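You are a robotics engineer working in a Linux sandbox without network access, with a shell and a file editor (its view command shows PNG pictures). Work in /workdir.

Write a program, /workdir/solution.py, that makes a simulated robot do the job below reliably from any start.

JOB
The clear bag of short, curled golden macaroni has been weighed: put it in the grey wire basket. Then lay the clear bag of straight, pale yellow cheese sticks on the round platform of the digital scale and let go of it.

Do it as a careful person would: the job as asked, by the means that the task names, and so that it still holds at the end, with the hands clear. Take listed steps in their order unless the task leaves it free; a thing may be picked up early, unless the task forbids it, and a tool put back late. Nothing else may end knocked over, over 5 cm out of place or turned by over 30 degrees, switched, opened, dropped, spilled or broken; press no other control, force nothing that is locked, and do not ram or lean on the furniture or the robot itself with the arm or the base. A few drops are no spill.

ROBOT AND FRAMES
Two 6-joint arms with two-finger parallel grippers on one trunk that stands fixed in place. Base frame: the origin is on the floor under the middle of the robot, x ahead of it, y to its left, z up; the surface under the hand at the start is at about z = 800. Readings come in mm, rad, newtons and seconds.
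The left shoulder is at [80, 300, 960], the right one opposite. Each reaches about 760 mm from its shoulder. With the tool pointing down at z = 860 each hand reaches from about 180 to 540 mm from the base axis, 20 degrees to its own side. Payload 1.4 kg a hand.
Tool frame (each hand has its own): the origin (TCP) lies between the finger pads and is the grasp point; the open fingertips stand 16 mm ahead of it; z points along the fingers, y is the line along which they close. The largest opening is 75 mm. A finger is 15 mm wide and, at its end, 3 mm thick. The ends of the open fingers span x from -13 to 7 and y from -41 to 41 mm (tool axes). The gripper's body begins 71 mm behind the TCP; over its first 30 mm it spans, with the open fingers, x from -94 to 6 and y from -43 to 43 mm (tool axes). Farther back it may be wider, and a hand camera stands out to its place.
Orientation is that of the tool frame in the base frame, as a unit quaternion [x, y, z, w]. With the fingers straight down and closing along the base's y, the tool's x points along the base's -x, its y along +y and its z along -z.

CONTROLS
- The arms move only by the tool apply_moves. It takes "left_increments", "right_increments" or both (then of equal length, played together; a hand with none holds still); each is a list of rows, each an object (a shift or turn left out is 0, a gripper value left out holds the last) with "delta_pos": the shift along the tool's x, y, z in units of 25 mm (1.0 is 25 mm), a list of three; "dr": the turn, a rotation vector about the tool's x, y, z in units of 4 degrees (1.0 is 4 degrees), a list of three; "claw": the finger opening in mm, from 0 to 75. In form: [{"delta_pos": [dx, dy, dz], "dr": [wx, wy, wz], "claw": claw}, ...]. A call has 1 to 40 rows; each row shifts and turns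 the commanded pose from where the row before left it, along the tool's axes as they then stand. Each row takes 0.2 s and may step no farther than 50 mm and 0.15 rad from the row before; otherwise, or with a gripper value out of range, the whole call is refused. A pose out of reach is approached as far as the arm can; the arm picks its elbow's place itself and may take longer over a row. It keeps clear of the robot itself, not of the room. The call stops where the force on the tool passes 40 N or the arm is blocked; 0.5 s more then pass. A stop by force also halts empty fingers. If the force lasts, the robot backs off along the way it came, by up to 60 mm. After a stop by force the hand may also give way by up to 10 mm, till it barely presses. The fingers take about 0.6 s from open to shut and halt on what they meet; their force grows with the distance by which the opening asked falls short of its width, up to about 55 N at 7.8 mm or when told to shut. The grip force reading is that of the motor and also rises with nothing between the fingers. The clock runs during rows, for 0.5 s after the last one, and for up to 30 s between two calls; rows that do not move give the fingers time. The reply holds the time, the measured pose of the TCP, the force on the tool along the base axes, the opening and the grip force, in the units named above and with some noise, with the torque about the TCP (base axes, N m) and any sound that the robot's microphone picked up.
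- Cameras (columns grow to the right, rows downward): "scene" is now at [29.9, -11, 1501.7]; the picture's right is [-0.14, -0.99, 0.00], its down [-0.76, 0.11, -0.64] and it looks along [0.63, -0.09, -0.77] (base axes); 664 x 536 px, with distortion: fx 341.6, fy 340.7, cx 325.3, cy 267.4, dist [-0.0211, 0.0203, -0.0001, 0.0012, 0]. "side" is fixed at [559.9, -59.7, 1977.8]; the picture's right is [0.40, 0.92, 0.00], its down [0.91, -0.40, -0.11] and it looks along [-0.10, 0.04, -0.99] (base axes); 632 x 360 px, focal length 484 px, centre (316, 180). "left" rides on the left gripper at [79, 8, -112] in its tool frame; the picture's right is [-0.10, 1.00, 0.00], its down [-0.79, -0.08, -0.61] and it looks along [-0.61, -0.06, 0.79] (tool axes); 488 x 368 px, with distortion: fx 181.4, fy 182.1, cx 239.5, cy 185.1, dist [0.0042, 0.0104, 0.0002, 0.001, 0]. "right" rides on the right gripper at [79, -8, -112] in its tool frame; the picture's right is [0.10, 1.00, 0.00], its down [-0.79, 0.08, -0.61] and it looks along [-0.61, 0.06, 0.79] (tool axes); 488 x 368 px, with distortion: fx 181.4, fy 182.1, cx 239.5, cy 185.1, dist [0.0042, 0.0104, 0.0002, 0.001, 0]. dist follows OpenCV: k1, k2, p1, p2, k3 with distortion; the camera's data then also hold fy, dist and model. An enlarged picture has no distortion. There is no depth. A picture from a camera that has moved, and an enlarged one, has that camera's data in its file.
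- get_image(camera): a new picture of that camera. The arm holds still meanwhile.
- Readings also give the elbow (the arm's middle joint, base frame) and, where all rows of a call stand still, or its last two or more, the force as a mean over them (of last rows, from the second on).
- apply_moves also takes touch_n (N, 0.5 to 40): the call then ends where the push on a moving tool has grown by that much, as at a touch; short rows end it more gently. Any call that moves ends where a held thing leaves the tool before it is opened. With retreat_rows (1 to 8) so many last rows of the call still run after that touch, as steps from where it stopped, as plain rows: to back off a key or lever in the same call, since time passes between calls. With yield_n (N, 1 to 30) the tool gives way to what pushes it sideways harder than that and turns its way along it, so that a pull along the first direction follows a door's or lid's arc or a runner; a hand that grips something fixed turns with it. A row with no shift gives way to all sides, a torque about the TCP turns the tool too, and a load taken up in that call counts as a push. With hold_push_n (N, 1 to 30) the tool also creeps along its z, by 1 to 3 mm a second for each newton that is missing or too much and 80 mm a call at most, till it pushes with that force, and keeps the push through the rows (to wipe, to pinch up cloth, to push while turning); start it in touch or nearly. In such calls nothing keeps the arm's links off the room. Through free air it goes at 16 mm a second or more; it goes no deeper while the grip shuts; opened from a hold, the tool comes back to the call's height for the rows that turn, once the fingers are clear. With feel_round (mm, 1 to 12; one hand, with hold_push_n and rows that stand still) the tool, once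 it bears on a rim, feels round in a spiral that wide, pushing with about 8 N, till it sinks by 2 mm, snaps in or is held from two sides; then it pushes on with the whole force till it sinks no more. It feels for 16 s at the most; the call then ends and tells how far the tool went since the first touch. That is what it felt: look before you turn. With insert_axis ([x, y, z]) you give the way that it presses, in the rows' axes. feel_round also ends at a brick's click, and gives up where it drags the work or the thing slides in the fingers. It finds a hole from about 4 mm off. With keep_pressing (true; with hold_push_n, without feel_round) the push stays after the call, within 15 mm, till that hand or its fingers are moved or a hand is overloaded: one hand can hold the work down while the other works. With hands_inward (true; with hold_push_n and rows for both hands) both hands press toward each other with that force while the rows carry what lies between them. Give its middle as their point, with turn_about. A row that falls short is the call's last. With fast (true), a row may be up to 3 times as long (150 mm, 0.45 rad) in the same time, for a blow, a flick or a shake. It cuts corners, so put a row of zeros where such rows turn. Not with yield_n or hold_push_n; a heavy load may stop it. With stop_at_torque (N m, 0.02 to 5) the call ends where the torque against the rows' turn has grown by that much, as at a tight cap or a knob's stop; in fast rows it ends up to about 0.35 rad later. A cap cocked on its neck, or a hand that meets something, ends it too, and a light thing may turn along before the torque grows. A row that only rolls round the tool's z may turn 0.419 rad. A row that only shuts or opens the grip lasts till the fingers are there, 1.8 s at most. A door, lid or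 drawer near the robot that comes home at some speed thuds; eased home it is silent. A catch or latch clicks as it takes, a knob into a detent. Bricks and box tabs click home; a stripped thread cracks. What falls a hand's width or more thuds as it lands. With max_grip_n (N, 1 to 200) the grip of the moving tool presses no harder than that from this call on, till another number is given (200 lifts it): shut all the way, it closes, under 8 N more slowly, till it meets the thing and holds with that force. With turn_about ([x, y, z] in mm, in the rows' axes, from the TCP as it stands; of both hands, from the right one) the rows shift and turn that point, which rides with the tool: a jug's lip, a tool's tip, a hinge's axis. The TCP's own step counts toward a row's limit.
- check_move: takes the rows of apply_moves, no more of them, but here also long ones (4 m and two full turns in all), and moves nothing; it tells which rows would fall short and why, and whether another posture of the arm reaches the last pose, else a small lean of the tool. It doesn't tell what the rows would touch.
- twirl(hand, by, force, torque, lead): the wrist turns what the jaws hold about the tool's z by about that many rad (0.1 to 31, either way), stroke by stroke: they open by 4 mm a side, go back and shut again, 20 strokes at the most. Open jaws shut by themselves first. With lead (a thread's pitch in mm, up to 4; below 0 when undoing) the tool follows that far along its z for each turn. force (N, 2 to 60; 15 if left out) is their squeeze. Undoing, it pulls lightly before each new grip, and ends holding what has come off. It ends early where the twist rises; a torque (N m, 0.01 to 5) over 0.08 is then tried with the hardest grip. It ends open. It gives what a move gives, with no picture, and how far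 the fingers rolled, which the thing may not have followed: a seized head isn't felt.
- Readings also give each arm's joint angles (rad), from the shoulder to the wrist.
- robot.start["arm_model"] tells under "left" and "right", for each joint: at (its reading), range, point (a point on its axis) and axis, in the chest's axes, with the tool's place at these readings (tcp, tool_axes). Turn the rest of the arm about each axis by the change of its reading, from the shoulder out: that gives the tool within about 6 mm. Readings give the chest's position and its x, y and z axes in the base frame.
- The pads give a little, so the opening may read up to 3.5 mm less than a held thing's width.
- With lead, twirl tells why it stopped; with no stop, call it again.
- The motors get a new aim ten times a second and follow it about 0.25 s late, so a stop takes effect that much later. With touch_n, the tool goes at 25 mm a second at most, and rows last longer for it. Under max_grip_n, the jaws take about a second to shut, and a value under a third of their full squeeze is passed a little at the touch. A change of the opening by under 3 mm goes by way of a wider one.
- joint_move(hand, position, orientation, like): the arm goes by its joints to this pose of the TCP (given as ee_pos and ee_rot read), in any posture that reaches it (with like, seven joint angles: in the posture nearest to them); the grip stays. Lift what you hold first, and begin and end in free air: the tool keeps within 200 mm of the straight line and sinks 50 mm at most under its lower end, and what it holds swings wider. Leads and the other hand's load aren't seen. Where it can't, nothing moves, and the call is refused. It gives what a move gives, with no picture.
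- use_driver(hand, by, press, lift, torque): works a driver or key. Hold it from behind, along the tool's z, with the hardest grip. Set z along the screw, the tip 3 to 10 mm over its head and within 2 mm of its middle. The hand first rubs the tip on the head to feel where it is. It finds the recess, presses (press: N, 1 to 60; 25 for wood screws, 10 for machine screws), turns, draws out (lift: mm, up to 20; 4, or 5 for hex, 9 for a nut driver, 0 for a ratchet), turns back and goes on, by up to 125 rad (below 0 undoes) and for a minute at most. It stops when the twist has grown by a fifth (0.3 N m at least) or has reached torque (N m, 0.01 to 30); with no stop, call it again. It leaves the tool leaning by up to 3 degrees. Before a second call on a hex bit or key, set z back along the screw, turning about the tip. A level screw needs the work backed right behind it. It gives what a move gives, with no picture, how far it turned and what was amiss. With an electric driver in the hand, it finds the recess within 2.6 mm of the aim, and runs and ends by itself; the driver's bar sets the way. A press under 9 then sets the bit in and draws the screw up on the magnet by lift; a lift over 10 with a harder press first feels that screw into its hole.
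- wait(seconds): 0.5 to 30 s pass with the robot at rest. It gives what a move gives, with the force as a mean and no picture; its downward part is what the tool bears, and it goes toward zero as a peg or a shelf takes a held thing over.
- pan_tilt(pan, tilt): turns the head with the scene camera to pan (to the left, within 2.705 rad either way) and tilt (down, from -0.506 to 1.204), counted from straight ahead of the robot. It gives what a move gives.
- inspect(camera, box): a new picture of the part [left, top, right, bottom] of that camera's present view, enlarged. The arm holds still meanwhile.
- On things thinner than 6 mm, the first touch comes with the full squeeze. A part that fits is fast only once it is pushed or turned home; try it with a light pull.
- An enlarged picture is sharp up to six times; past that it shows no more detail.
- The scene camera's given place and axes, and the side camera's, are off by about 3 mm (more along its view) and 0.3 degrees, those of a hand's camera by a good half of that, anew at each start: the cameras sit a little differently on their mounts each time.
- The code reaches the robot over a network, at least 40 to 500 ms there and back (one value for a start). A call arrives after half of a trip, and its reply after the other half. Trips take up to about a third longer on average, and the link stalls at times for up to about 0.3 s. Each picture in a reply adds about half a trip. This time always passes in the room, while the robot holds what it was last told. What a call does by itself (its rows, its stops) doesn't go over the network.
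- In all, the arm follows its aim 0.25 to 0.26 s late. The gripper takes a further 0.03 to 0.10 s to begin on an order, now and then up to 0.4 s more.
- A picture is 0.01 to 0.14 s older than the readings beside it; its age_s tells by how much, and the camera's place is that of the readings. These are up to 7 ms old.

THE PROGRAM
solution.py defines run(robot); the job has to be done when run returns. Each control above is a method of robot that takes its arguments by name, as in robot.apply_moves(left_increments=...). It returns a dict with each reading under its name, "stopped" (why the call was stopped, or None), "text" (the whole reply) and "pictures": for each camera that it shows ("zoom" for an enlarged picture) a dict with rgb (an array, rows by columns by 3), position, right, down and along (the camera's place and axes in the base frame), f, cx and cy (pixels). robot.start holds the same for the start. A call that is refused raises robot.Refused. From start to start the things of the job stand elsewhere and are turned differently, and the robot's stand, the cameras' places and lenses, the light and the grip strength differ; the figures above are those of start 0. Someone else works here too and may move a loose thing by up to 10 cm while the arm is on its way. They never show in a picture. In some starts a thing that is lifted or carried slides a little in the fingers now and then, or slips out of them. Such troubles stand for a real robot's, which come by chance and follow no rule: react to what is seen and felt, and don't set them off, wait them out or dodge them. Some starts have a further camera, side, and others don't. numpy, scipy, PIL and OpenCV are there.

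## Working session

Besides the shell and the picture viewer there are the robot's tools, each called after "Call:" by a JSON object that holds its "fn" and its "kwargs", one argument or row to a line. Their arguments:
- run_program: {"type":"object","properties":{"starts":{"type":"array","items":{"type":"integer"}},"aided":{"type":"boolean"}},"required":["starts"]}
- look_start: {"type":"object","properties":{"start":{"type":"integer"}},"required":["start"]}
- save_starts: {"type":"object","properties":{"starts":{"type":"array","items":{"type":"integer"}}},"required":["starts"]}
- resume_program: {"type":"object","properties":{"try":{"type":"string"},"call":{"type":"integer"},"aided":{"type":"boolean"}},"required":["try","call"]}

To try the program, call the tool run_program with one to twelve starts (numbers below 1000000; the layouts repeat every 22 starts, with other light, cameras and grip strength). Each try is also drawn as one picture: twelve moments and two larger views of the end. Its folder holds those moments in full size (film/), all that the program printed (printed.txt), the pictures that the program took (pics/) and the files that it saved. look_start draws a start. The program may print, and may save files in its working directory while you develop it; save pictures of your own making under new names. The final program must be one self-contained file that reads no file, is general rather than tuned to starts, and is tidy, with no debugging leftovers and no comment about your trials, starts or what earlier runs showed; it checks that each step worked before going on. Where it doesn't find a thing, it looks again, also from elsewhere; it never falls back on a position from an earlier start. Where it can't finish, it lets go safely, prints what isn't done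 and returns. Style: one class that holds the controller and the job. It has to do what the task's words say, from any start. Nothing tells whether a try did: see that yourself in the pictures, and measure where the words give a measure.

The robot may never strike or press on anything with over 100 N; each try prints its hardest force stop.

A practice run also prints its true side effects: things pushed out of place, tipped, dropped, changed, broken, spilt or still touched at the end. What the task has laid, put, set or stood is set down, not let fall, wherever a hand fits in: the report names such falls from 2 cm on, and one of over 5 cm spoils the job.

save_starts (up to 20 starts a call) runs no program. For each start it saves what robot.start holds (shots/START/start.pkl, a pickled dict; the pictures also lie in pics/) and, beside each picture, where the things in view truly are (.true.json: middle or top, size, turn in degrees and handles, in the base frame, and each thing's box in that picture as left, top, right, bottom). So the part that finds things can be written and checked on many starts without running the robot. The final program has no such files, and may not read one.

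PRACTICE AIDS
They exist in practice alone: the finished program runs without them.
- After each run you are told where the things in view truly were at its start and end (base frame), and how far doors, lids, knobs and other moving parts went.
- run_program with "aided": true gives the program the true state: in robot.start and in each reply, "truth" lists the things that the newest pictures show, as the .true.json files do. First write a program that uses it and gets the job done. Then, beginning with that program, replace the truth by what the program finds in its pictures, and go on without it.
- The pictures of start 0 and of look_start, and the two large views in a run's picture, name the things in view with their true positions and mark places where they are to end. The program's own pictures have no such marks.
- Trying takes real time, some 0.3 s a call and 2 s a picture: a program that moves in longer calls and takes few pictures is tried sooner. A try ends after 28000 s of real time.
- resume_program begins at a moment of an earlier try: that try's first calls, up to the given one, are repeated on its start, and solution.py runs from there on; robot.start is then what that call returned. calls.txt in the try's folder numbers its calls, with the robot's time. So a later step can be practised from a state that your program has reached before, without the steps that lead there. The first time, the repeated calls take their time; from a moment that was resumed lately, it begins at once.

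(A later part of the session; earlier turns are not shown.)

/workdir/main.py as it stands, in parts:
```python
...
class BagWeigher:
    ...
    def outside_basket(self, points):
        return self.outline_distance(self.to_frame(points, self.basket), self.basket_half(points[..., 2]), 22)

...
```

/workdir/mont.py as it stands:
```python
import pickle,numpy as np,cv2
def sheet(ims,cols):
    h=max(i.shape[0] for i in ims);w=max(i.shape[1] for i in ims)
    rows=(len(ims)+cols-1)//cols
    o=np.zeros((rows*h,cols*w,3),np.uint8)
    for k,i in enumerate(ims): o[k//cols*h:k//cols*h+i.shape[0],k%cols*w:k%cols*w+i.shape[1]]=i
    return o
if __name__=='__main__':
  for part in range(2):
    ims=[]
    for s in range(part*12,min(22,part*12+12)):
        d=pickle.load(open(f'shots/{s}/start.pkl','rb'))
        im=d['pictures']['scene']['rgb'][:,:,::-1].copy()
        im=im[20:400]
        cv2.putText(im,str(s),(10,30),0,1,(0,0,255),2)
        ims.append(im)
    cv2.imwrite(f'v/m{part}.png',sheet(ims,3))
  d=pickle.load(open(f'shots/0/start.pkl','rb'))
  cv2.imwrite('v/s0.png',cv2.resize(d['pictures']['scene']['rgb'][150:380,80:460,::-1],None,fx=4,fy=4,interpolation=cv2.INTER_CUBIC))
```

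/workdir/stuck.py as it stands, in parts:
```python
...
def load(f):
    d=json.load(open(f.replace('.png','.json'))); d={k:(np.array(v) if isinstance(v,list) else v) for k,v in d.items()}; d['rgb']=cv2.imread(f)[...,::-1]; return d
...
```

Call:
{"fn": "run_program", "kwargs": {
  "starts": [13,14,15,16,19,20,21,5,25,32,34,9],
  "aided": true
}}

```text
start 13: the program ran to its end; ended at 115 s after 70 calls; force stops 0; side effects: none; picture: runs/018_start13/film.png
truly, at the start (base frame, mm): macaroni snack bag middle [515.0, 9.0, 851.0], turned -90.0 degrees; delivery basket middle [460.0, -230.0, 875.0], turned 0.0 degrees; cheese stick bag middle [479.0, 164.0, 813.0], turned -119.0 degrees; round scale platform middle [500.0, 0.0, 831.0], turned -90.0 degrees; tare key middle [400.0, -42.0, 826.0], slid to -0.0 (shut 0.0, open 2.0); power key middle [400.0, -19.0, 826.0], slid to -0.0 (shut 0.0, open 2.0); digital scale middle [470.0, 0.0, 814.0], turned -90.0 degrees; spiral cracker middle [661.0, -215.0, 816.0], turned -80.0 degrees; spiral cracker middle [683.0, -212.0, 823.0], turned 29.0 degrees; see-through lid middle [613.0, -441.0, 806.0], turned -42.0 degrees; spiral cracker middle [708.0, -261.0, 816.0], turned -5.0 degrees; spiral cracker middle [712.0, -235.0, 821.0], turned -20.0 degrees; spiral cracker middle [712.0, -211.0, 816.0], turned 10.0 degrees; spiral cracker middle [736.0, -229.0, 827.0], turned 5.0 degrees; zip bag bundle middle [747.0, -259.0, 806.0], turned -91.0 degrees; spiral cracker middle [755.0, -226.0, 821.0], turned -70.0 degrees
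truly, at the end (base frame, mm): macaroni snack bag middle [454.0, -235.0, 818.0]; delivery basket middle [460.0, -230.0, 875.0], turned 0.0 degrees; cheese stick bag middle [518.0, 10.0, 849.0]; round scale platform middle [500.0, 1.0, 831.0], turned -89.0 degrees; bucket lid middle [522.0, -622.0, 981.0], turned -90.0 degrees; round flowered jar middle [519.0, -618.0, 886.0], turned 110.0 degrees; see-through lid middle [613.0, -441.0, 806.0], turned -42.0 degrees; tare key middle [400.0, -42.0, 826.0], slid to -0.0 (shut 0.0, open 2.0)
truly, parts that move: tare key slides from 0 (shut) to 2 (open) mm: -0 at the start, -0 to -0 on the way, -0 at the end; power key slides from 0 (shut) to 2 (open) mm: -0 at the start, -0 to -0 on the way, -0 at the end; second bag cabinet drawer slides from 0 (shut) to 455 (open) mm: 0 at the start, 0 to 0 on the way, 0 at the end; tape roll turns from 0 (shut) to 360 (open) degrees: 0 at the start, 0 to 0 on the way, 0 at the end
Done: the macaroni bag is in the basket and the cheese stick bag lies on the scale.

start 14: the program ran to its end; ended at 167 s after 105 calls; force stops 0; side effects: none; picture: runs/018_start14/film.png
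truly, at the start (base frame, mm): macaroni snack bag middle [565.0, 9.0, 851.0], turned -90.0 degrees; delivery basket middle [510.0, -230.0, 875.0], turned 0.0 degrees; cheese stick bag middle [523.0, 260.0, 813.0], turned 90.0 degrees; round scale platform middle [550.0, 0.0, 831.0], turned -90.0 degrees; tare key middle [450.0, -42.0, 826.0], slid to -0.0 (shut 0.0, open 2.0); power key middle [450.0, -19.0, 826.0], slid to -0.0 (shut 0.0, open 2.0); digital scale middle [520.0, 0.0, 814.0], turned -90.0 degrees; spiral cracker middle [711.0, -215.0, 816.0], turned -80.0 degrees; spiral cracker middle [733.0, -212.0, 823.0], turned 29.0 degrees; see-through lid middle [663.0, -441.0, 806.0], turned -42.0 degrees; spiral cracker middle [758.0, -261.0, 816.0], turned -5.0 degrees; spiral cracker middle [762.0, -235.0, 821.0], turned -20.0 degrees; spiral cracker middle [762.0, -211.0, 816.0], turned 10.0 degrees; spiral cracker middle [786.0, -229.0, 827.0], turned 5.0 degrees; zip bag bundle middle [797.0, -259.0, 806.0], turned -91.0 degrees; spiral cracker middle [771.0, -397.0, 878.0], turned -118.0 degrees
truly, at the end (base frame, mm): macaroni snack bag middle [506.0, -231.0, 818.0]; delivery basket middle [510.0, -230.0, 875.0], turned 0.0 degrees; cheese stick bag middle [560.0, 0.0, 848.0]; round scale platform middle [551.0, -1.0, 831.0], turned -92.0 degrees; bucket lid middle [572.0, -622.0, 981.0], turned -90.0 degrees; round flowered jar middle [569.0, -618.0, 886.0], turned 110.0 degrees; see-through lid middle [663.0, -441.0, 806.0], turned -42.0 degrees
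truly, parts that move: tare key slides from 0 (shut) to 2 (open) mm: -0 at the start, -0 to -0 on the way, -0 at the end; power key slides from 0 (shut) to 2 (open) mm: -0 at the start, -0 to -0 on the way, -0 at the end; tape roll turns from 0 (shut) to 360 (open) degrees: 0 at the start, 0 to 0 on the way, 0 at the end; second bag cabinet drawer slides from 0 (shut) to 455 (open) mm: 0 at the start, 0 to 0 on the way, 0 at the end
Done: the macaroni bag is in the basket and the cheese stick bag lies on the scale.

start 15: the program ran to its end; ended at 169 s after 102 calls; force stops 0; side effects: none; picture: runs/018_start15/film.png
truly, at the start (base frame, mm): macaroni snack bag middle [565.0, 9.0, 851.0], turned -90.0 degrees; delivery basket middle [510.0, -230.0, 875.0], turned 0.0 degrees; cheese stick bag middle [616.0, 194.0, 813.0], turned 96.0 degrees; round scale platform middle [550.0, 0.0, 831.0], turned -90.0 degrees; tare key middle [450.0, -42.0, 826.0], slid to -0.0 (shut 0.0, open 2.0); power key middle [450.0, -19.0, 826.0], slid to -0.0 (shut 0.0, open 2.0); digital scale middle [520.0, 0.0, 814.0], turned -90.0 degrees; spiral cracker middle [711.0, -215.0, 816.0], turned -80.0 degrees; spiral cracker middle [733.0, -212.0, 823.0], turned 29.0 degrees; see-through lid middle [663.0, -441.0, 806.0], turned -42.0 degrees; spiral cracker middle [758.0, -261.0, 816.0], turned -5.0 degrees; spiral cracker middle [762.0, -235.0, 821.0], turned -20.0 degrees; spiral cracker middle [762.0, -211.0, 816.0], turned 10.0 degrees; spiral cracker middle [786.0, -229.0, 827.0], turned 5.0 degrees; zip bag bundle middle [797.0, -259.0, 806.0], turned -91.0 degrees; spiral cracker middle [771.0, -397.0, 878.0], turned -118.0 degrees
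truly, at the end (base frame, mm): macaroni snack bag middle [472.0, -195.0, 818.0]; delivery basket middle [523.0, -175.0, 875.0], turned 0.0 degrees; cheese stick bag middle [561.0, 3.0, 848.0]; round scale platform middle [550.0, 1.0, 831.0], turned -91.0 degrees; bucket lid middle [572.0, -622.0, 981.0], turned -90.0 degrees; round flowered jar middle [569.0, -618.0, 886.0], turned 110.0 degrees; see-through lid middle [663.0, -441.0, 806.0], turned -42.0 degrees
truly, parts that move: tare key slides from 0 (shut) to 2 (open) mm: -0 at the start, -0 to -0 on the way, -0 at the end; power key slides from 0 (shut) to 2 (open) mm: -0 at the start, -0 to -0 on the way, -0 at the end; tape roll turns from 0 (shut) to 360 (open) degrees: 0 at the start, 0 to 0 on the way, 0 at the end; second bag cabinet drawer slides from 0 (shut) to 455 (open) mm: 0 at the start, 0 to 0 on the way, 0 at the end
Done: the macaroni bag is in the basket and the cheese stick bag lies on the scale.

start 16: the program ran to its end; ended at 123 s after 74 calls; force stops 0; side effects: none; picture: runs/018_start16/film.png
truly, at the start (base frame, mm): macaroni snack bag middle [615.0, 9.0, 851.0], turned -90.0 degrees; delivery basket middle [560.0, -230.0, 875.0], turned 0.0 degrees; cheese stick bag middle [498.0, 231.0, 813.0], turned 83.0 degrees; round scale platform middle [600.0, 0.0, 831.0], turned -90.0 degrees; tare key middle [500.0, -42.0, 826.0], slid to -0.0 (shut 0.0, open 2.0); power key middle [500.0, -19.0, 826.0], slid to -0.0 (shut 0.0, open 2.0); digital scale middle [570.0, 0.0, 814.0], turned -90.0 degrees; see-through lid middle [713.0, -441.0, 806.0], turned -42.0 degrees; round flowered jar middle [619.0, -618.0, 886.0], turned 110.0 degrees
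truly, at the end (base frame, mm): macaroni snack bag middle [609.0, -165.0, 818.0]; delivery basket middle [568.0, -172.0, 875.0], turned 0.0 degrees; cheese stick bag middle [604.0, 1.0, 849.0]; round scale platform middle [600.0, 1.0, 831.0], turned -89.0 degrees; bucket lid middle [622.0, -622.0, 981.0], turned -90.0 degrees; round flowered jar middle [619.0, -618.0, 886.0], turned 110.0 degrees
truly, parts that move: tare key slides from 0 (shut) to 2 (open) mm: -0 at the start, -0 to -0 on the way, -0 at the end; power key slides from 0 (shut) to 2 (open) mm: -0 at the start, -0 to -0 on the way, -0 at the end; tape roll turns from 0 (shut) to 360 (open) degrees: 0 at the start, 0 to 0 on the way, 0 at the end; second bag cabinet drawer slides from 0 (shut) to 455 (open) mm: 0 at the start, 0 to 0 on the way, 0 at the end
Done: the macaroni bag is in the basket and the cheese stick bag lies on the scale.

start 19: the program ran to its end; ended at 100 s after 63 calls; force stops 0; side effects: macaroni snack bag was let fall 3 cm into its place; picture: runs/018_start19/film.png
truly, at the start (base frame, mm): macaroni snack bag middle [565.0, 9.0, 851.0], turned -90.0 degrees; delivery basket middle [510.0, -230.0, 875.0], turned 0.0 degrees; cheese stick bag middle [660.0, 322.0, 813.0], turned -3.0 degrees; round scale platform middle [550.0, 0.0, 831.0], turned -90.0 degrees; tare key middle [450.0, -42.0, 826.0], slid to -0.0 (shut 0.0, open 2.0); power key middle [450.0, -19.0, 826.0], slid to -0.0 (shut 0.0, open 2.0); digital scale middle [520.0, 0.0, 814.0], turned -90.0 degrees; spiral cracker middle [711.0, -215.0, 816.0], turned -80.0 degrees; spiral cracker middle [733.0, -212.0, 823.0], turned 29.0 degrees; see-through lid middle [663.0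, -441.0, 806.0], turned -42.0 degrees; spiral cracker middle [758.0, -261.0, 816.0], turned -5.0 degrees; spiral cracker middle [762.0, -235.0, 821.0], turned -20.0 degrees; spiral cracker middle [762.0, -211.0, 816.0], turned 10.0 degrees; spiral cracker middle [786.0, -229.0, 827.0], turned 5.0 degrees; zip bag bundle middle [797.0, -259.0, 806.0], turned -91.0 degrees; spiral cracker middle [771.0, -397.0, 878.0], turned -118.0 degrees
truly, at the end (base frame, mm): macaroni snack bag middle [437.0, -176.0, 819.0]; delivery basket middle [478.0, -186.0, 875.0], turned 1.0 degrees; cheese stick bag middle [660.0, 322.0, 813.0], turned -3.0 degrees; round scale platform middle [549.0, 0.0, 831.0], turned -91.0 degrees; bucket lid middle [572.0, -622.0, 981.0], turned -90.0 degrees; round flowered jar middle [569.0, -618.0, 886.0], turned 110.0 degrees; see-through lid middle [663.0, -441.0, 806.0], turned -42.0 degrees
truly, parts that move: tare key slides from 0 (shut) to 2 (open) mm: -0 at the start, -0 to -0 on the way, -0 at the end; power key slides from 0 (shut) to 2 (open) mm: -0 at the start, -0 to -0 on the way, -0 at the end; tape roll turns from 0 (shut) to 360 (open) degrees: 0 at the start, 0 to 0 on the way, 0 at the end
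Not done: put the macaroni bag in the basket and lay the cheese stick bag on the scale (the macaroni bag could not be set down in its place).

start 20: the program ran to its end; ended at 151 s after 102 calls; force stops 0; side effects: none; picture: runs/018_start20/film.png
truly, at the start (base frame, mm): macaroni snack bag middle [515.0, 59.0, 851.0], turned -90.0 degrees; delivery basket middle [460.0, -180.0, 875.0], turned 0.0 degrees; cheese stick bag middle [499.0, 268.0, 813.0], turned 103.0 degrees; round scale platform middle [500.0, 50.0, 831.0], turned -90.0 degrees; round flowered jar middle [519.0, -568.0, 886.0], turned 110.0 degrees; bucket lid middle [522.0, -572.0, 981.0], turned -90.0 degrees; see-through lid middle [613.0, -391.0, 806.0], turned -42.0 degrees; digital scale middle [470.0, 50.0, 814.0], turned -90.0 degrees; power key middle [400.0, 31.0, 826.0], slid to -0.0 (shut 0.0, open 2.0); tare key middle [400.0, 8.0, 826.0], slid to -0.0 (shut 0.0, open 2.0); spiral cracker middle [721.0, -347.0, 878.0], turned -118.0 degrees; spiral cracker middle [728.0, -375.0, 870.0], turned -113.0 degrees; spiral cracker middle [739.0, -399.0, 893.0], turned 24.0 degrees; spiral cracker middle [734.0, -362.0, 899.0], turned -104.0 degrees; label backing middle [714.0, 149.0, 808.0], turned -30.0 degrees; spiral cracker middle [737.0, -373.0, 844.0], turned 129.0 degrees
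truly, at the end (base frame, mm): macaroni snack bag middle [499.0, -192.0, 818.0]; delivery basket middle [460.0, -180.0, 875.0], turned 0.0 degrees; cheese stick bag middle [512.0, 23.0, 847.0]; round scale platform middle [502.0, 50.0, 831.0], turned -90.0 degrees; bucket lid middle [528.0, -580.0, 981.0], turned -90.0 degrees; round flowered jar middle [519.0, -568.0, 886.0], turned 110.0 degrees; see-through lid middle [613.0, -391.0, 806.0], turned -42.0 degrees
truly, parts that move: power key slides from 0 (shut) to 2 (open) mm: -0 at the start, -0 to -0 on the way, -0 at the end; tare key slides from 0 (shut) to 2 (open) mm: -0 at the start, -0 to -0 on the way, -0 at the end; tape roll turns from 0 (shut) to 360 (open) degrees: 0 at the start, 0 to 0 on the way, 0 at the end
Done: the macaroni bag is in the basket and the cheese stick bag lies on the scale.

start 21: the program ran to its end; ended at 132 s after 69 calls; force stops 0; side effects: none; picture: runs/018_start21/film.png
truly, at the start (base frame, mm): macaroni snack bag middle [515.0, -41.0, 851.0], turned -90.0 degrees; delivery basket middle [460.0, -280.0, 875.0], turned 0.0 degrees; cheese stick bag middle [499.0, 179.0, 813.0], turned 118.0 degrees; round scale platform middle [500.0, -50.0, 831.0], turned -90.0 degrees; tare key middle [400.0, -92.0, 826.0], slid to -0.0 (shut 0.0, open 2.0); power key middle [400.0, -69.0, 826.0], slid to -0.0 (shut 0.0, open 2.0); digital scale middle [470.0, -50.0, 814.0], turned -90.0 degrees; spiral cracker middle [661.0, -265.0, 816.0], turned -80.0 degrees; spiral cracker middle [683.0, -262.0, 823.0], turned 29.0 degrees; see-through lid middle [613.0, -491.0, 806.0], turned -42.0 degrees; spiral cracker middle [708.0, -311.0, 816.0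], turned -5.0 degrees; spiral cracker middle [712.0, -285.0, 821.0], turned -20.0 degrees; spiral cracker middle [712.0, -261.0, 816.0], turned 10.0 degrees; spiral cracker middle [736.0, -279.0, 827.0], turned 5.0 degrees; spiral cracker middle [721.0, -447.0, 878.0], turned -118.0 degrees; zip bag bundle middle [747.0, -309.0, 806.0], turned -91.0 degrees
truly, at the end (base frame, mm): macaroni snack bag middle [452.0, -290.0, 819.0]; delivery basket middle [460.0, -280.0, 875.0], turned 0.0 degrees; cheese stick bag middle [518.0, -39.0, 845.0]; round scale platform middle [499.0, -50.0, 831.0], turned -88.0 degrees; bucket lid middle [522.0, -672.0, 981.0], turned -90.0 degrees; round flowered jar middle [519.0, -668.0, 886.0], turned 110.0 degrees; see-through lid middle [613.0, -491.0, 806.0], turned -42.0 degrees; tare key middle [400.0, -92.0, 826.0], slid to -0.0 (shut 0.0, open 2.0); power key middle [400.0, -69.0, 826.0], slid to -0.0 (shut 0.0, open 2.0)
truly, parts that move: tare key slides from 0 (shut) to 2 (open) mm: -0 at the start, -0 to -0 on the way, -0 at the end; power key slides from 0 (shut) to 2 (open) mm: -0 at the start, -0 to -0 on the way, -0 at the end; second bag cabinet drawer slides from 0 (shut) to 455 (open) mm: 0 at the start, 0 to 0 on the way, 0 at the end
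Done: the macaroni bag is in the basket and the cheese stick bag lies on the scale.

start 5: the program ran to its end; ended at 129 s after 75 calls; force stops 0; side effects: none; picture: runs/018_start5/film.png
truly, at the start (base frame, mm): macaroni snack bag middle [565.0, 9.0, 851.0], turned -90.0 degrees; delivery basket middle [510.0, -230.0, 875.0], turned 0.0 degrees; cheese stick bag middle [588.0, 212.0, 813.0], turned -130.0 degrees; round scale platform middle [550.0, 0.0, 831.0], turned -90.0 degrees; tare key middle [450.0, -42.0, 826.0], slid to -0.0 (shut 0.0, open 2.0); power key middle [450.0, -19.0, 826.0], slid to -0.0 (shut 0.0, open 2.0); digital scale middle [520.0, 0.0, 814.0], turned -90.0 degrees; spiral cracker middle [711.0, -215.0, 816.0], turned -80.0 degrees; spiral cracker middle [733.0, -212.0, 823.0], turned 29.0 degrees; see-through lid middle [663.0, -441.0, 806.0], turned -42.0 degrees; spiral cracker middle [758.0, -261.0, 816.0], turned -5.0 degrees; spiral cracker middle [762.0, -235.0, 821.0], turned -20.0 degrees; spiral cracker middle [762.0, -211.0, 816.0], turned 10.0 degrees; spiral cracker middle [786.0, -229.0, 827.0], turned 5.0 degrees; zip bag bundle middle [797.0, -259.0, 806.0], turned -91.0 degrees; spiral cracker middle [771.0, -397.0, 878.0], turned -118.0 degrees
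truly, at the end (base frame, mm): macaroni snack bag middle [508.0, -251.0, 820.0]; delivery basket middle [510.0, -230.0, 875.0], turned 0.0 degrees; cheese stick bag middle [570.0, -15.0, 846.0]; round scale platform middle [550.0, 1.0, 831.0], turned -93.0 degrees; bucket lid middle [572.0, -622.0, 981.0], turned -90.0 degrees; round flowered jar middle [569.0, -618.0, 886.0], turned 110.0 degrees; see-through lid middle [663.0, -441.0, 806.0], turned -42.0 degrees
truly, parts that move: tare key slides from 0 (shut) to 2 (open) mm: -0 at the start, -0 to -0 on the way, -0 at the end; power key slides from 0 (shut) to 2 (open) mm: -0 at the start, -0 to -0 on the way, -0 at the end; tape roll turns from 0 (shut) to 360 (open) degrees: 0 at the start, 0 to 0 on the way, 0 at the end; second bag cabinet drawer slides from 0 (shut) to 455 (open) mm: 0 at the start, 0 to 0 on the way, 0 at the end
Done: the macaroni bag is in the basket and the cheese stick bag lies on the scale.

start 25: the program ran to its end; ended at 100 s after 67 calls; force stops 0; side effects: none; picture: runs/018_start25/film.png
truly, at the start (base frame, mm): macaroni snack bag middle [565.0, 59.0, 851.0], turned -90.0 degrees; delivery basket middle [510.0, -180.0, 875.0], turned 0.0 degrees; cheese stick bag middle [502.0, 362.0, 813.0], turned 42.0 degrees; round scale platform middle [550.0, 50.0, 831.0], turned -90.0 degrees; round flowered jar middle [569.0, -568.0, 886.0], turned 110.0 degrees; bucket lid middle [572.0, -572.0, 981.0], turned -90.0 degrees; power key middle [450.0, 31.0, 826.0], slid to -0.0 (shut 0.0, open 2.0); digital scale middle [520.0, 50.0, 814.0], turned -90.0 degrees; see-through lid middle [663.0, -391.0, 806.0], turned -42.0 degrees; tare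 key middle [450.0, 8.0, 826.0], slid to -0.0 (shut 0.0, open 2.0); spiral cracker middle [771.0, -347.0, 878.0], turned -118.0 degrees; spiral cracker middle [778.0, -375.0, 870.0], turned -113.0 degrees; snack label middle [765.0, 147.0, 809.0], turned -80.0 degrees; spiral cracker middle [784.0, -362.0, 899.0], turned -104.0 degrees; spiral cracker middle [789.0, -399.0, 893.0], turned 24.0 degrees; spiral cracker middle [787.0, -373.0, 844.0], turned 129.0 degrees
truly, at the end (base frame, mm): macaroni snack bag middle [507.0, -177.0, 818.0]; delivery basket middle [510.0, -180.0, 875.0], turned 0.0 degrees; cheese stick bag middle [567.0, 68.0, 846.0]; round scale platform middle [550.0, 50.0, 831.0], turned -90.0 degrees; bucket lid middle [572.0, -572.0, 981.0], turned -90.0 degrees; round flowered jar middle [569.0, -568.0, 886.0], turned 110.0 degrees; see-through lid middle [663.0, -391.0, 806.0], turned -42.0 degrees
truly, parts that move: power key slides from 0 (shut) to 2 (open) mm: -0 at the start, -0 to -0 on the way, -0 at the end; tare key slides from 0 (shut) to 2 (open) mm: -0 at the start, -0 to -0 on the way, -0 at the end; tape roll turns from 0 (shut) to 360 (open) degrees: 0 at the start, 0 to 0 on the way, 0 at the end; second bag cabinet drawer slides from 0 (shut) to 455 (open) mm: 0 at the start, 0 to 0 on the way, 0 at the end
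Done: the macaroni bag is in the basket and the cheese stick bag lies on the scale.

start 32: the program ran to its end; ended at 148 s after 95 calls; force stops 0; side effects: none; picture: runs/018_start32/film.png
truly, at the start (base frame, mm): macaroni snack bag middle [615.0, 59.0, 851.0], turned -90.0 degrees; delivery basket middle [560.0, -180.0, 875.0], turned 0.0 degrees; cheese stick bag middle [567.0, 238.0, 813.0], turned -92.0 degrees; round scale platform middle [600.0, 50.0, 831.0], turned -90.0 degrees; power key middle [500.0, 31.0, 826.0], slid to -0.0 (shut 0.0, open 2.0); digital scale middle [570.0, 50.0, 814.0], turned -90.0 degrees; tare key middle [500.0, 8.0, 826.0], slid to -0.0 (shut 0.0, open 2.0); round flowered jar middle [619.0, -568.0, 886.0], turned 110.0 degrees; see-through lid middle [713.0, -391.0, 806.0], turned -42.0 degrees; bucket lid middle [622.0, -572.0, 981.0], turned -90.0 degrees
truly, at the end (base frame, mm): macaroni snack bag middle [610.0, -186.0, 818.0]; delivery basket middle [562.0, -180.0, 875.0], turned 0.0 degrees; cheese stick bag middle [619.0, 45.0, 847.0]; round scale platform middle [600.0, 51.0, 831.0], turned -92.0 degrees; bucket lid middle [622.0, -572.0, 981.0], turned -90.0 degrees; round flowered jar middle [619.0, -568.0, 886.0], turned 110.0 degrees
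truly, parts that move: power key slides from 0 (shut) to 2 (open) mm: -0 at the start, -0 to -0 on the way, -0 at the end; tare key slides from 0 (shut) to 2 (open) mm: -0 at the start, -0 to -0 on the way, -0 at the end; tape roll turns from 0 (shut) to 360 (open) degrees: 0 at the start, 0 to 0 on the way, 0 at the end; second bag cabinet drawer slides from 0 (shut) to 455 (open) mm: 0 at the start, 0 to 0 on the way, 0 at the end
Done: the macaroni bag is in the basket and the cheese stick bag lies on the scale.

start 34: the program ran to its end; ended at 109 s after 72 calls; force stops 0; side effects: macaroni snack bag was let fall 2 cm into its place; picture: runs/018_start34/film.png
truly, at the start (base frame, mm): macaroni snack bag middle [615.0, 9.0, 851.0], turned -90.0 degrees; delivery basket middle [560.0, -230.0, 875.0], turned 0.0 degrees; cheese stick bag middle [729.0, 280.0, 813.0], turned -93.0 degrees; round scale platform middle [600.0, 0.0, 831.0], turned -90.0 degrees; tare key middle [500.0, -42.0, 826.0], slid to -0.0 (shut 0.0, open 2.0); power key middle [500.0, -19.0, 826.0], slid to -0.0 (shut 0.0, open 2.0); digital scale middle [570.0, 0.0, 814.0], turned -90.0 degrees; see-through lid middle [713.0, -441.0, 806.0], turned -42.0 degrees; round flowered jar middle [619.0, -618.0, 886.0], turned 110.0 degrees
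truly, at the end (base frame, mm): macaroni snack bag middle [591.0, -256.0, 819.0]; delivery basket middle [560.0, -230.0, 875.0], turned 0.0 degrees; cheese stick bag middle [622.0, 13.0, 846.0]; round scale platform middle [601.0, -1.0, 831.0], turned -90.0 degrees; bucket lid middle [622.0, -622.0, 981.0], turned -90.0 degrees; round flowered jar middle [619.0, -618.0, 886.0], turned 110.0 degrees
truly, parts that move: tare key slides from 0 (shut) to 2 (open) mm: -0 at the start, -0 to -0 on the way, -0 at the end; power key slides from 0 (shut) to 2 (open) mm: -0 at the start, -0 to -0 on the way, -0 at the end; tape roll turns from 0 (shut) to 360 (open) degrees: 0 at the start, 0 to 0 on the way, 0 at the end; second bag cabinet drawer slides from 0 (shut) to 455 (open) mm: 0 at the start, 0 to 0 on the way, 0 at the end
Done: the macaroni bag is in the basket and the cheese stick bag lies on the scale.

start 9: the program ran to its end; ended at 179 s after 111 calls; force stops 0; side effects: none; picture: runs/018_start9/film.png
truly, at the start (base frame, mm): macaroni snack bag middle [615.0, 9.0, 851.0], turned -90.0 degrees; delivery basket middle [560.0, -230.0, 875.0], turned 0.0 degrees; cheese stick bag middle [660.0, 212.0, 813.0], turned -70.0 degrees; round scale platform middle [600.0, 0.0, 831.0], turned -90.0 degrees; tare key middle [500.0, -42.0, 826.0], slid to -0.0 (shut 0.0, open 2.0); power key middle [500.0, -19.0, 826.0], slid to -0.0 (shut 0.0, open 2.0); digital scale middle [570.0, 0.0, 814.0], turned -90.0 degrees; see-through lid middle [713.0, -441.0, 806.0], turned -42.0 degrees; round flowered jar middle [619.0, -618.0, 886.0], turned 110.0 degrees
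truly, at the end (base frame, mm): macaroni snack bag middle [647.0, -198.0, 818.0]; delivery basket middle [585.0, -184.0, 875.0], turned 0.0 degrees; cheese stick bag middle [603.0, -2.0, 849.0]; round scale platform middle [602.0, 0.0, 831.0], turned -90.0 degrees; bucket lid middle [622.0, -622.0, 981.0], turned -90.0 degrees; round flowered jar middle [619.0, -618.0, 886.0], turned 110.0 degrees
truly, parts that move: tare key slides from 0 (shut) to 2 (open) mm: -0 at the start, -0 to -0 on the way, -0 at the end; power key slides from 0 (shut) to 2 (open) mm: -0 at the start, -0 to -0 on the way, -0 at the end; tape roll turns from 0 (shut) to 360 (open) degrees: 0 at the start, 0 to 0 on the way, 0 at the end; second bag cabinet drawer slides from 0 (shut) to 455 (open) mm: 0 at the start, 0 to 0 on the way, 0 at the end
Done: the macaroni bag is in the basket and the cheese stick bag lies on the scale.
```

```bash
cd /workdir && python picks.py 018
```

```text
018_start13 
   maca G30 P8: !unchanged !pick_up #21 lean18 z857 lag26 F8 g0=2.5 g1=2.9 g2=2.9 rel(g=2.6,h=829) h=818 OK 
   chee G45 P11: #53 lean-2 z818 lag37 F13 g0=4.7 g1=4.4 g2=3.6 rel(g=3.9,h=870) h=850 OK off[18 10]
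018_start14 
   maca G30 P11: #21 lean25 z859 lag56 F12 g0=4.8 g1=4.7 g2=4.6 rel(g=4.7,h=829) h=819 OK 
   chee G45 P11: #55 lean-1 z817 lag43 F12 g0=1.8 g1=1.7 rel(g=1.8,h=811) h=811 !pick_up #87 lean12 z816 lag42 F11 g0=5.6 g1=5.5 g2=5.9 rel(g=5.5,h=856) h=850 OK off[13  3]
018_start15 
   maca G45 P8: <deli [13 55] in pick_up/travel> !unchanged !pick_up #24 lean47 z856 lag39 F9 g0=4.6 g1=1.5 rel(g=2.0,h=867) h=848 !pick_up #53 lean31 z854 lag44 F10 g0=5.3 g1=3.5 g2=3.4 rel(g=2.9,h=821) h=818 OK 
   chee G45 P11: #86 lean21 z825 lag51 F11 g0=4.9 g1=4.8 g2=4.9 rel(g=4.9,h=858) h=848 OK off[13  3]
018_start16 
   maca G30 P11: <deli [ 8 58] in pick_up/travel> !unchanged !pick_up #26 lean45 z858 lag55 F9 g0=8.9 g1=7.7 g2=7.2 rel(g=5.0,h=828) h=818 OK 
   chee G30 P11: #57 lean-1 z818 lag37 F12 g0=4.9 g1=4.8 g2=5.2 rel(g=4.8,h=870) h=850 OK off[4 0]
018_start19 
   maca G45 P11: <deli [-37  51] in pick_up/travel> !unchanged !pick_up #25 lean35 z858 lag48 F12 g0=3.2 g1=2.9 g2=2.9 MOVED g2=2.9 MOVED g2=2.9 MOVED g2=2.9 MOVED g2=3.0 MOVED !touch_down <deli [ 4 -6] in release/slide> rel(g=3.2,h=854) !stays_behind h=820 rel(g=74.8,h=820) !stays_behind h=820 rel(g=75.2,h=820) !stays_behind h=820 rel(g=75.0,h=820) !stays_behind h=820
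018_start20 
   maca G30 P11: #19 lean10 z856 lag39 F11 g0=6.8 g1=5.9 g2=5.1 rel(g=4.0,h=826) h=819 OK 
   chee G45 P11: #52 lean-2 z816 lag35 F12 g0=2.3 g1=2.3 g2=2.6 rel(g=2.3,h=852) h=846 REDO off[-17  24] #84 lean6 z853 lag36 F15 g0=6.3 g1=6.2 g2=6.2 rel(g=6.2,h=859) h=848 OK off[ 12 -26]
018_start21 
   maca G30 P8: #19 lean15 z852 lag35 F9 g0=6.2 g1=6.0 g2=5.5 rel(g=2.7,h=823) h=819 OK 
   chee G30 P11: #51 lean0 z817 lag36 F12 g0=8.8 g1=8.3 g2=8.2 rel(g=6.0,h=856) h=848 OK off[19  7]
018_start25 
   maca G45 P8: #17 lean32 z861 lag30 F8 g0=4.9 g1=4.6 g2=4.2 rel(g=4.6,h=832) h=819 OK 
   chee G45 P11: #50 lean-2 z815 lag41 F14 g0=6.0 g1=5.5 g2=5.4 rel(g=5.1,h=862) h=847 OK off[17 18]
018_start32 
   maca G30 P11: #21 lean37 z857 lag54 F9 g0=5.5 g1=5.5 g2=5.5 rel(g=5.6,h=832) h=818 OK 
   chee G45 P8: #51 lean5 z816 lag21 F8 g0=0.0 g1=0.0 rel(g=0.0,h=813) h=813 !pick_up #76 lean17 z814 lag47 F11 g0=3.8 g1=3.3 g2=4.0 rel(g=3.1,h=848) h=848 OK off[21 -2]
018_start34 
   maca G30 P8: #19 lean36 z862 lag46 F7 g0=3.1 g1=2.6 g2=2.7 rel(g=2.8,h=833) h=825 OK 
   chee G45 P11: #54 lean33 z819 lag59 F11 g0=5.0 g1=4.7 g2=4.7 rel(g=4.6,h=847) h=847 OK off[23 14]
018_start5 
   maca G45 P11: !unchanged !pick_up #25 lean25 z858 lag55 F12 g0=5.2 g1=5.0 g2=4.7 rel(g=4.5,h=831) h=820 OK 
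   chee G30 P8: #58 lean9 z818 lag37 F11 g0=7.5 g1=5.9 g2=3.6 rel(g=3.6,h=869) h=847 OK off[ 20 -14]
018_start9 
   maca G30 P11: <deli [25 47] in pick_up/travel> !unchanged !pick_up #26 lean41 z860 lag57 F9 g0=8.7 g1=5.5 g2=5.4 rel(g=5.4,h=830) h=818 OK 
   chee G30 P11: #60 lean23 z816 lag56 F13 g0=7.3 g1=7.4 g2=6.0 rel(g=6.3,h=857) h=854 REDO off[ 5 -7] #94 lean43 z857 lag54 F11 g0=9.4 g1=9.3 g2=9.0 rel(g=8.7,h=865) h=849 OK off[ 2 -5]
```

```bash
cd /workdir; grep -A70 "^26 " runs/018_start19/detail.txt | grep -v "touch_down r" | cut -c1-150 | head -44; python - <<'EOF'
import pickle,numpy as np,cv2,glob
from mont import sheet
for f in sorted(glob.glob('runs/*/log.pkl')):
    L=pickle.load(open(f,'rb')); last=None
    for e in L:
        for t in e['truth'] or []:
            if t['name']=='bucket lid':
                if last and np.abs(np.array(t['centre'])-last[1]).max()>1.5: print(f,last,e['n'],e['tag'],t['centre'])
                last=(e['n'],t['centre'])
L=pickle.load(open('runs/018_start19/log.pkl','rb'))
ims=[e['pic']['rgb'][...,::-1].copy() for e in L if 'place_has' in e['tag']][:2]+[e['pic']['rgb'][...,::-1].copy() for e in L if e['cam']=='right'][:2]
cv2.imwrite('v/z.png',sheet([cv2.resize(i,(448,350),interpolation=cv2.INTER_AREA) for i in ims],4))
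EOF
```

```text
26 [45] pick_up/slide l p[546.8  14.5 898.1] e[-1.5 -0.5 -1. ] ori[-83.5  39.    0. ] F[-11   3  -2] gap 2.9 gf 47.0   
      T maca [556.  10. 885.]  lowcorner 874 top 907
    > pick_up True
    > plan_descent [ 421.6 -151.1 1037.   -79.6   48.     0. ] [ 421.6 -151.1  821.   -79.6   30.     0. ] room 8
27 [48] deliver/travel l p[ 418.7 -150.5 1036.8] e[-2.9  0.6 -0.2] ori[-79.6  48.    0. ] F[-6  5 -5] gap 2.9 gf 46.6   
      T maca [ 431. -153. 1023.]  lowcorner 1019 top 1043
    > holding True
28 inspect place_has_moved/look
    > best_frame (array([ 468., -163.,    0.]), 0.39)
    > place_has_moved True
    > plan_descent [ 502.3 -177.8 1037.   -26.1   62.     0. ] [ 502.3 -177.8  821.   -26.1   48.     0. ] room 16
29 [52] deliver/travel l p[ 502. -175. 1037.] e[-0.3  2.8  0. ] ori[-26.1  62.    0. ] F[-2  5 -3] gap 2.9 gf 46.8   
      T maca [ 513. -167. 1028.]  lowcorner 1017 top 1058
    > holding True
30 inspect place_has_moved/look
    > best_frame (array([ 468., -179.,    0.]), 0.39)
    > place_has_moved True
    > plan_descent [ 421.6 -151.1 1037.   -79.6   48.     0. ] [ 421.6 -151.1  821.   -79.6   30.     0. ] room 8
31 [55] deliver/travel l p[ 418.6 -150.8 1037.5] e[-3.   0.3  0.5] ori[-79.6  48.    0. ] F[-6  5 -4] gap 2.9 gf 46.7   
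      T maca [ 430. -155. 1023.]  lowcorner 1017 top 1044
    > holding True
32 inspect place_has_moved/look
    > best_frame (array([ 468., -163.,    0.]), 0.39)
    > place_has_moved True
    > plan_descent [ 502.3 -177.8 1037.   -26.1   62.     0. ] [ 502.3 -177.8  821.   -26.1   48.     0. ] room 16
33 [59] deliver/travel l p[ 502.7 -174.9 1035.7] e[ 0.4  2.9 -1.3] ori[-26.1  62.    0. ] F[-8 12 -5] gap 2.9 gf 47.2   
      T maca [ 515. -168. 1024.]  lowcorner 1006 top 1056
    > holding True
34 inspect place_has_moved/look
    > best_frame (array([ 468., -179.,    0.]), 0.38)
    > place_has_moved True
    > plan_descent [ 421.6 -151.1 1037.   -79.6   48.     0. ] [ 421.6 -151.1  821.   -79.6   30.     0. ] room 8
35 [62] deliver/travel l p[ 419.2 -151.  1036.3] e[-2.4  0.1 -0.7] ori[-79.6  48.    0. ] F[-8  7 -5] gap 3.0 gf 46.6   
      T maca [ 430. -155. 1020.]  lowcorner 1013 top 1041
    > holding True
36 inspect place_has_moved/look
    > best_frame (array([ 468., -163.,    0.]), 0.39)
    > place_has_moved True
37 [66] g/touch_down l p[ 427.4 -157.7  876.1] e[ 5.8 -6.6 27.1] ori[-79.6  48.    0. ] F[-2  0  6] gap 3.0 gf 46.9   
      T maca [ 440. -162.  860.]  lowcorner 853 top 883
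38 [67] g/touch_down l p[ 427.5 -156.6  872.9] e[ 8.9 -8.8 30.9] ori[-79.6  46.7   0. ] F[1 0 7] gap 3.0 gf 46.7   
    > touch_down False
39 [68] release/slide l p[ 429.4 -156.2  870.3] e[ 7.8 -5.1 28.3] ori[-79.6  48.    0. ] F[ 2 -1  5] gap 3.2 gf 46.8   
      T maca [ 443. -160.  854.]  lowcorner 846 top 877Traceback (most recent call last):
  File "<stdin>", line 9, in <module>
KeyError: 'n'
```

View /workdir/v/z.png

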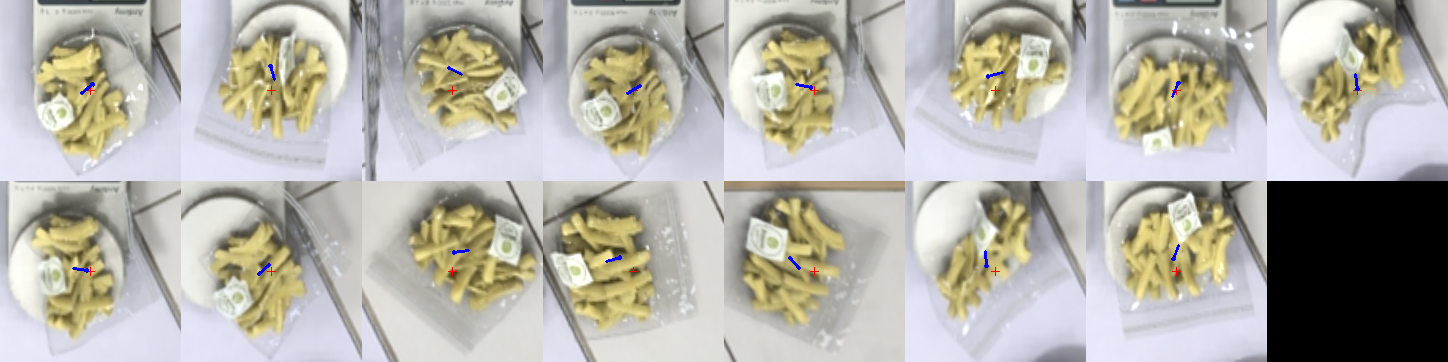

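```bash
cd /workdir && python - <<'EOF'
import pickle,numpy as np,cv2,glob,re
np.set_printoptions(precision=0,suppress=True,linewidth=200)
for f in sorted(glob.glob('runs/0[01][78]*/log.pkl')):
    L=pickle.load(open(f,'rb')); last=None
    for e in L:
        for t in e['truth'] or []:
            if t['name']=='bucket lid':
                if last and np.abs(np.array(t['centre'])-last[1]).max()>1.5: print(f,last,e.get('n'),e.get('tag'),t['centre'])
                last=(e.get('n'),t['centre'])
for s in (20,10,3,0,13,21):
    st=pickle.load(open(f'shots/{s}/start.pkl','rb')); print(s,st['right_ee_pos'],st['left_ee_pos'])
import json
print([ {k:v for k,v in t.items() if k!='box'} for t in (lambda d:d if isinstance(d,list) else d.get('things',d))(json.load(open(sorted(glob.glob('shots/20/pics/*scene.true.json'))[0]))) if 'bucket' in t['name'] or 'jar' in t['name']])
# placement bias in the heading frame
def nums(s): return [float(x) for x in re.findall(r'-?\d+\.?\d*',s)]
for f in sorted(glob.glob('runs/018_*/detail.txt')):
    T={};name=''
    for l in open(f):
        m=re.match(r'\s+T (\w+) \[(.*?)\]',l)
        if m: T[m[1]]=np.array(nums(m[2]))
        if '# COND' in l: name=l.split()[2]
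        m=re.match(r'(\d+) \[(\d+)\] (\S+) (\w) p\[(.*?)\] e\[(.*?)\] ori\[(.*?)\]',l)
        if m and name=='chee':
            p,o=np.array(nums(m[5])),nums(m[7]); h=np.radians(o[0]); R=np.array([[np.cos(h),np.sin(h)],[-np.sin(h),np.cos(h)]])
            if m[3]=='pick_up/slide': lp=o[1]
            if m[3]=='release/slide' and T['chee'][2]>835: pend=(R,o,p)
            if m[3]=='release/set_grip' and T['chee'][2]>835: before=T['chee'].copy()
        if 'in_place' in l and name=='chee' and T['chee'][2]>835:
            R,o,p=pend; c=T['digi'][:2]+[30,0]; print(f.split('/')[1],'lean',lp,o[1],'head',o[0],'before',R@(before[:2]-c),'after',R@(T['chee'][:2]-c))
EOF
head -12 runs/018_start20/detail.txt | cut -c1-150
```

```text
runs/008_start10/log.pkl (33, [622.0, -572.0, 981.0]) 36 still_there/look [634.0, -576.0, 981.0]
runs/018_start20/log.pkl (2, [522.0, -572.0, 981.0]) 5 survey/look [528.0, -580.0, 981.0]
20 [379.9, -409.4, 885.6] [397.3, 299.9, 886.1]
10 [306.9, -299.7, 884.2] [394.8, 300.6, 888.9]
3 [378.9, -408.8, 884.5] [398.8, 299.4, 884.5]
0 [377.9, -409.3, 874.8] [396.5, 302.2, 885.1]
13 [387.0, -223.3, 882.4] [396.9, 298.9, 884.5]
21 [397.4, -300.2, 885.4] [397.5, 298.9, 886.6]
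[{'name': 'round flowered jar', 'centre': [519.0, -568.0, 886.0], 'size': [172.0, 172.0, 172.0], 'yaw': 110.0, 'tilt': 0, 'foot_top_z': [800.0, 972.0]}, {'name': 'bucket lid', 'centre': [522.0, -572.0, 981.0], 'size': [259.0, 259.0, 42.0], 'yaw': -90.0, 'tilt': 0, 'foot_top_z': [960.0, 1002.0], 'handles': [[522.0, -572.0, 996.0]]}]
018_start13 lean 0.0 20.0 head -32.7 before [ 1. 16.] after [10. 18.]
018_start14 lean 16.4 34.0 head -29.7 before [ 8. 13.] after [10.  9.]
018_start15 lean 26.0 54.0 head -84.3 before [ 1. 14.] after [-2. 13.]
018_start16 lean 0.0 54.0 head -74.1 before [-8. -1.] after [1. 4.]
018_start20 lean 0.0 20.0 head -21.3 before [-22.  17.] after [-25.  16.]
018_start20 lean 6.4 22.0 head -7.5 before [ 13. -19.] after [ 15. -24.]
018_start21 lean 2.5 32.0 head -37.8 before [12.  1.] after [11. 17.]
018_start25 lean 0.0 28.0 head -27.7 before [ 1. 12.] after [ 7. 24.]
018_start32 lean 22.1 34.0 head -23.6 before [20.  7.] after [20.  7.]
018_start34 lean 38.6 38.0 head -26.5 before [14. 23.] after [14. 23.]
018_start5 lean 12.0 30.0 head -31.4 before [16. -9.] after [24. -2.]
018_start9 lean 28.0 52.0 head -75.6 before [17. -4.] after [8. 3.]
018_start9 lean 48.7 46.0 head 2.0 before [ 1. 15.] after [ 2. -5.]
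      T maca [515.  59. 851.] -90.0 
      T deli [ 460. -180.  875.] 0.0 
      T chee [499. 268. 813.] 103.0 
      T digi [470.  50. 814.] -90.0 
1 pan_tilt _run_code/turn_head
2 get_image _run_code/turn_head
    # COND maca 30 11
3 [4] park/travel l p[ 300.6  420.8 1036.4] e[ 0.6  0.8 -0.6] ori[20. 10.  0.] F[4 1 2] gap 74.8 gf 0.0   
4 [7] park/travel r p[ 301.8 -419.  1036.7] e[ 1.8  1.  -0.3] ori[-20.  10.   0.] F[ 3 -1  2] gap 75.0 gf 0.1   
5 inspect survey/look
    > best_frame (array([498.,  49.,   0.]), 0.89)
    > best_frame (array([ 457., -178.,    0.]), 0.49)
```

```bash
cd /workdir && grep -A12 "^29 " runs/018_start34/detail.txt | cut -c1-150; python - <<'EOF'
import pickle,numpy as np,cv2,types
from mont import sheet
from main import BagWeigher as B
np.set_printoptions(precision=0,suppress=True,linewidth=200)
L=pickle.load(open('runs/018_start34/log.pkl','rb'))
ims=[e['pic']['rgb'][60:260,120:360,::-1].copy() for e in L if e['cam']=='right'][:2]
print([(e['n'],[(t['centre'],t.get('top_z')) for t in e['truth'] if t['name'][:4]=='maca']) for e in L if e['cam']=='right'])
cv2.imwrite('v/z.png',sheet([cv2.resize(i,None,fx=2,fy=2) for i in ims],2))
import json,glob
for s in range(22):
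    st=pickle.load(open(f'shots/{s}/start.pkl','rb')); j=B(types.SimpleNamespace(start=st))
    T=json.load(open(sorted(glob.glob(f'shots/{s}/pics/*scene.true.json'))[0])); T=T if isinstance(T,list) else T['things']
    j.basket=np.r_[[t for t in T if 'basket' in t['name']][0]['centre'][:2],0]
    p=np.array(st['right_ee_pos']); print(s,p,j.outside_basket(np.array([p+[0,40,0],p+[0,-40,0]])),end=' | ')
EOF
```

```text
29 [47] release/slide r p[ 600.4 -219.4  847.7] e[0.9 1.7 3.9] ori[ 1.5 20.   0. ] F[-8 -1 -1] gap 2.8 gf 29.3   
      T maca [ 606. -225.  833.]  lowcorner 806 top 893
30 [49] release/set_grip r p[ 599.8 -218.2  845.9] e[0.3 2.9 2.1] ori[ 1.5 20.   0. ] F[-3 -1 -1] gap 74.9 gf 0.1   
      T maca [ 605. -252.  828.]  lowcorner 806 top 883
31 get_image stays_behind/hand_view
32 [50] stays_behind/slide r p[ 596.4 -218.8  866.4] e[ -3.1   2.3 -12.4] ori[ 1.5 21.9  0. ] F[15  2  0] gap 74.9 gf 0.1   
      T maca [ 600. -254.  846.]  lowcorner 806 top 911
33 get_image stays_behind/hand_view
      T maca [ 594. -261.  825.]  lowcorner 809 top 867
    > stays_behind True
34 [55] release/slide r p[ 599.9 -221.2 1040.8] e[ 0.4 -0.1  3.8] ori[ 1.5 38.   0. ] F[-9 -2 -4] gap 74.9 gf 0.0   
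      T maca [ 591. -256.  819.]  lowcorner 807 top 849
35 [58] park/travel r p[ 301.5 -420.3 1036.4] e[ 1.5 -0.3 -0.6] ori[-20.  10.   0.] F[ 4 -2  2] gap 74.9 gf 0.0   
[(31, [([605.0, -252.0, 828.0], 884.0)]), (33, [([594.0, -261.0, 825.0], 867.0)])]
0 [ 378. -409.  875.] [ 88. 168.] | 1 [ 398. -301.  884.] [-31. -31.] | 2 [ 389. -221.  886.] [-21. -21.] | 3 [ 379. -409.  884.] [ 87. 167.] | 4 [ 388. -221.  885.] [-54. -70.] | 5 [ 389. -222.  886.] [-22. -22.] | 6 [ 308. -300.  885.] [110. 113.] | 7 [ 393. -221.  889.] [-26. -26.] | 8 [ 389. -222.  887.] [-22. -22.] | 9 [ 307. -300.  884.] [110. 114.] | 10 [ 307. -300.  884.] [111. 133.] | 11 [ 394. -221.  888.] [-26. -26.] | 12 [ 307. -300.  884.] [110. 113.] | 13 [ 387. -223.  882.] [-56. -69.] | 14 [ 389. -223.  886.] [-22. -22.] | 15 [ 389. -223.  886.] [-21. -21.] | 16 [ 307. -300.  885.] [111. 114.] | 17 [ 393. -221.  888.] [-26. -26.] | 18 [ 387. -219.  885.] [-69. -33.] | 19 [ 390. -222.  889.] [-23. -23.] | 20 [ 380. -409.  886.] [ 87. 167.] | 21 [ 397. -300.  885.] [-80. -42.] | 
```

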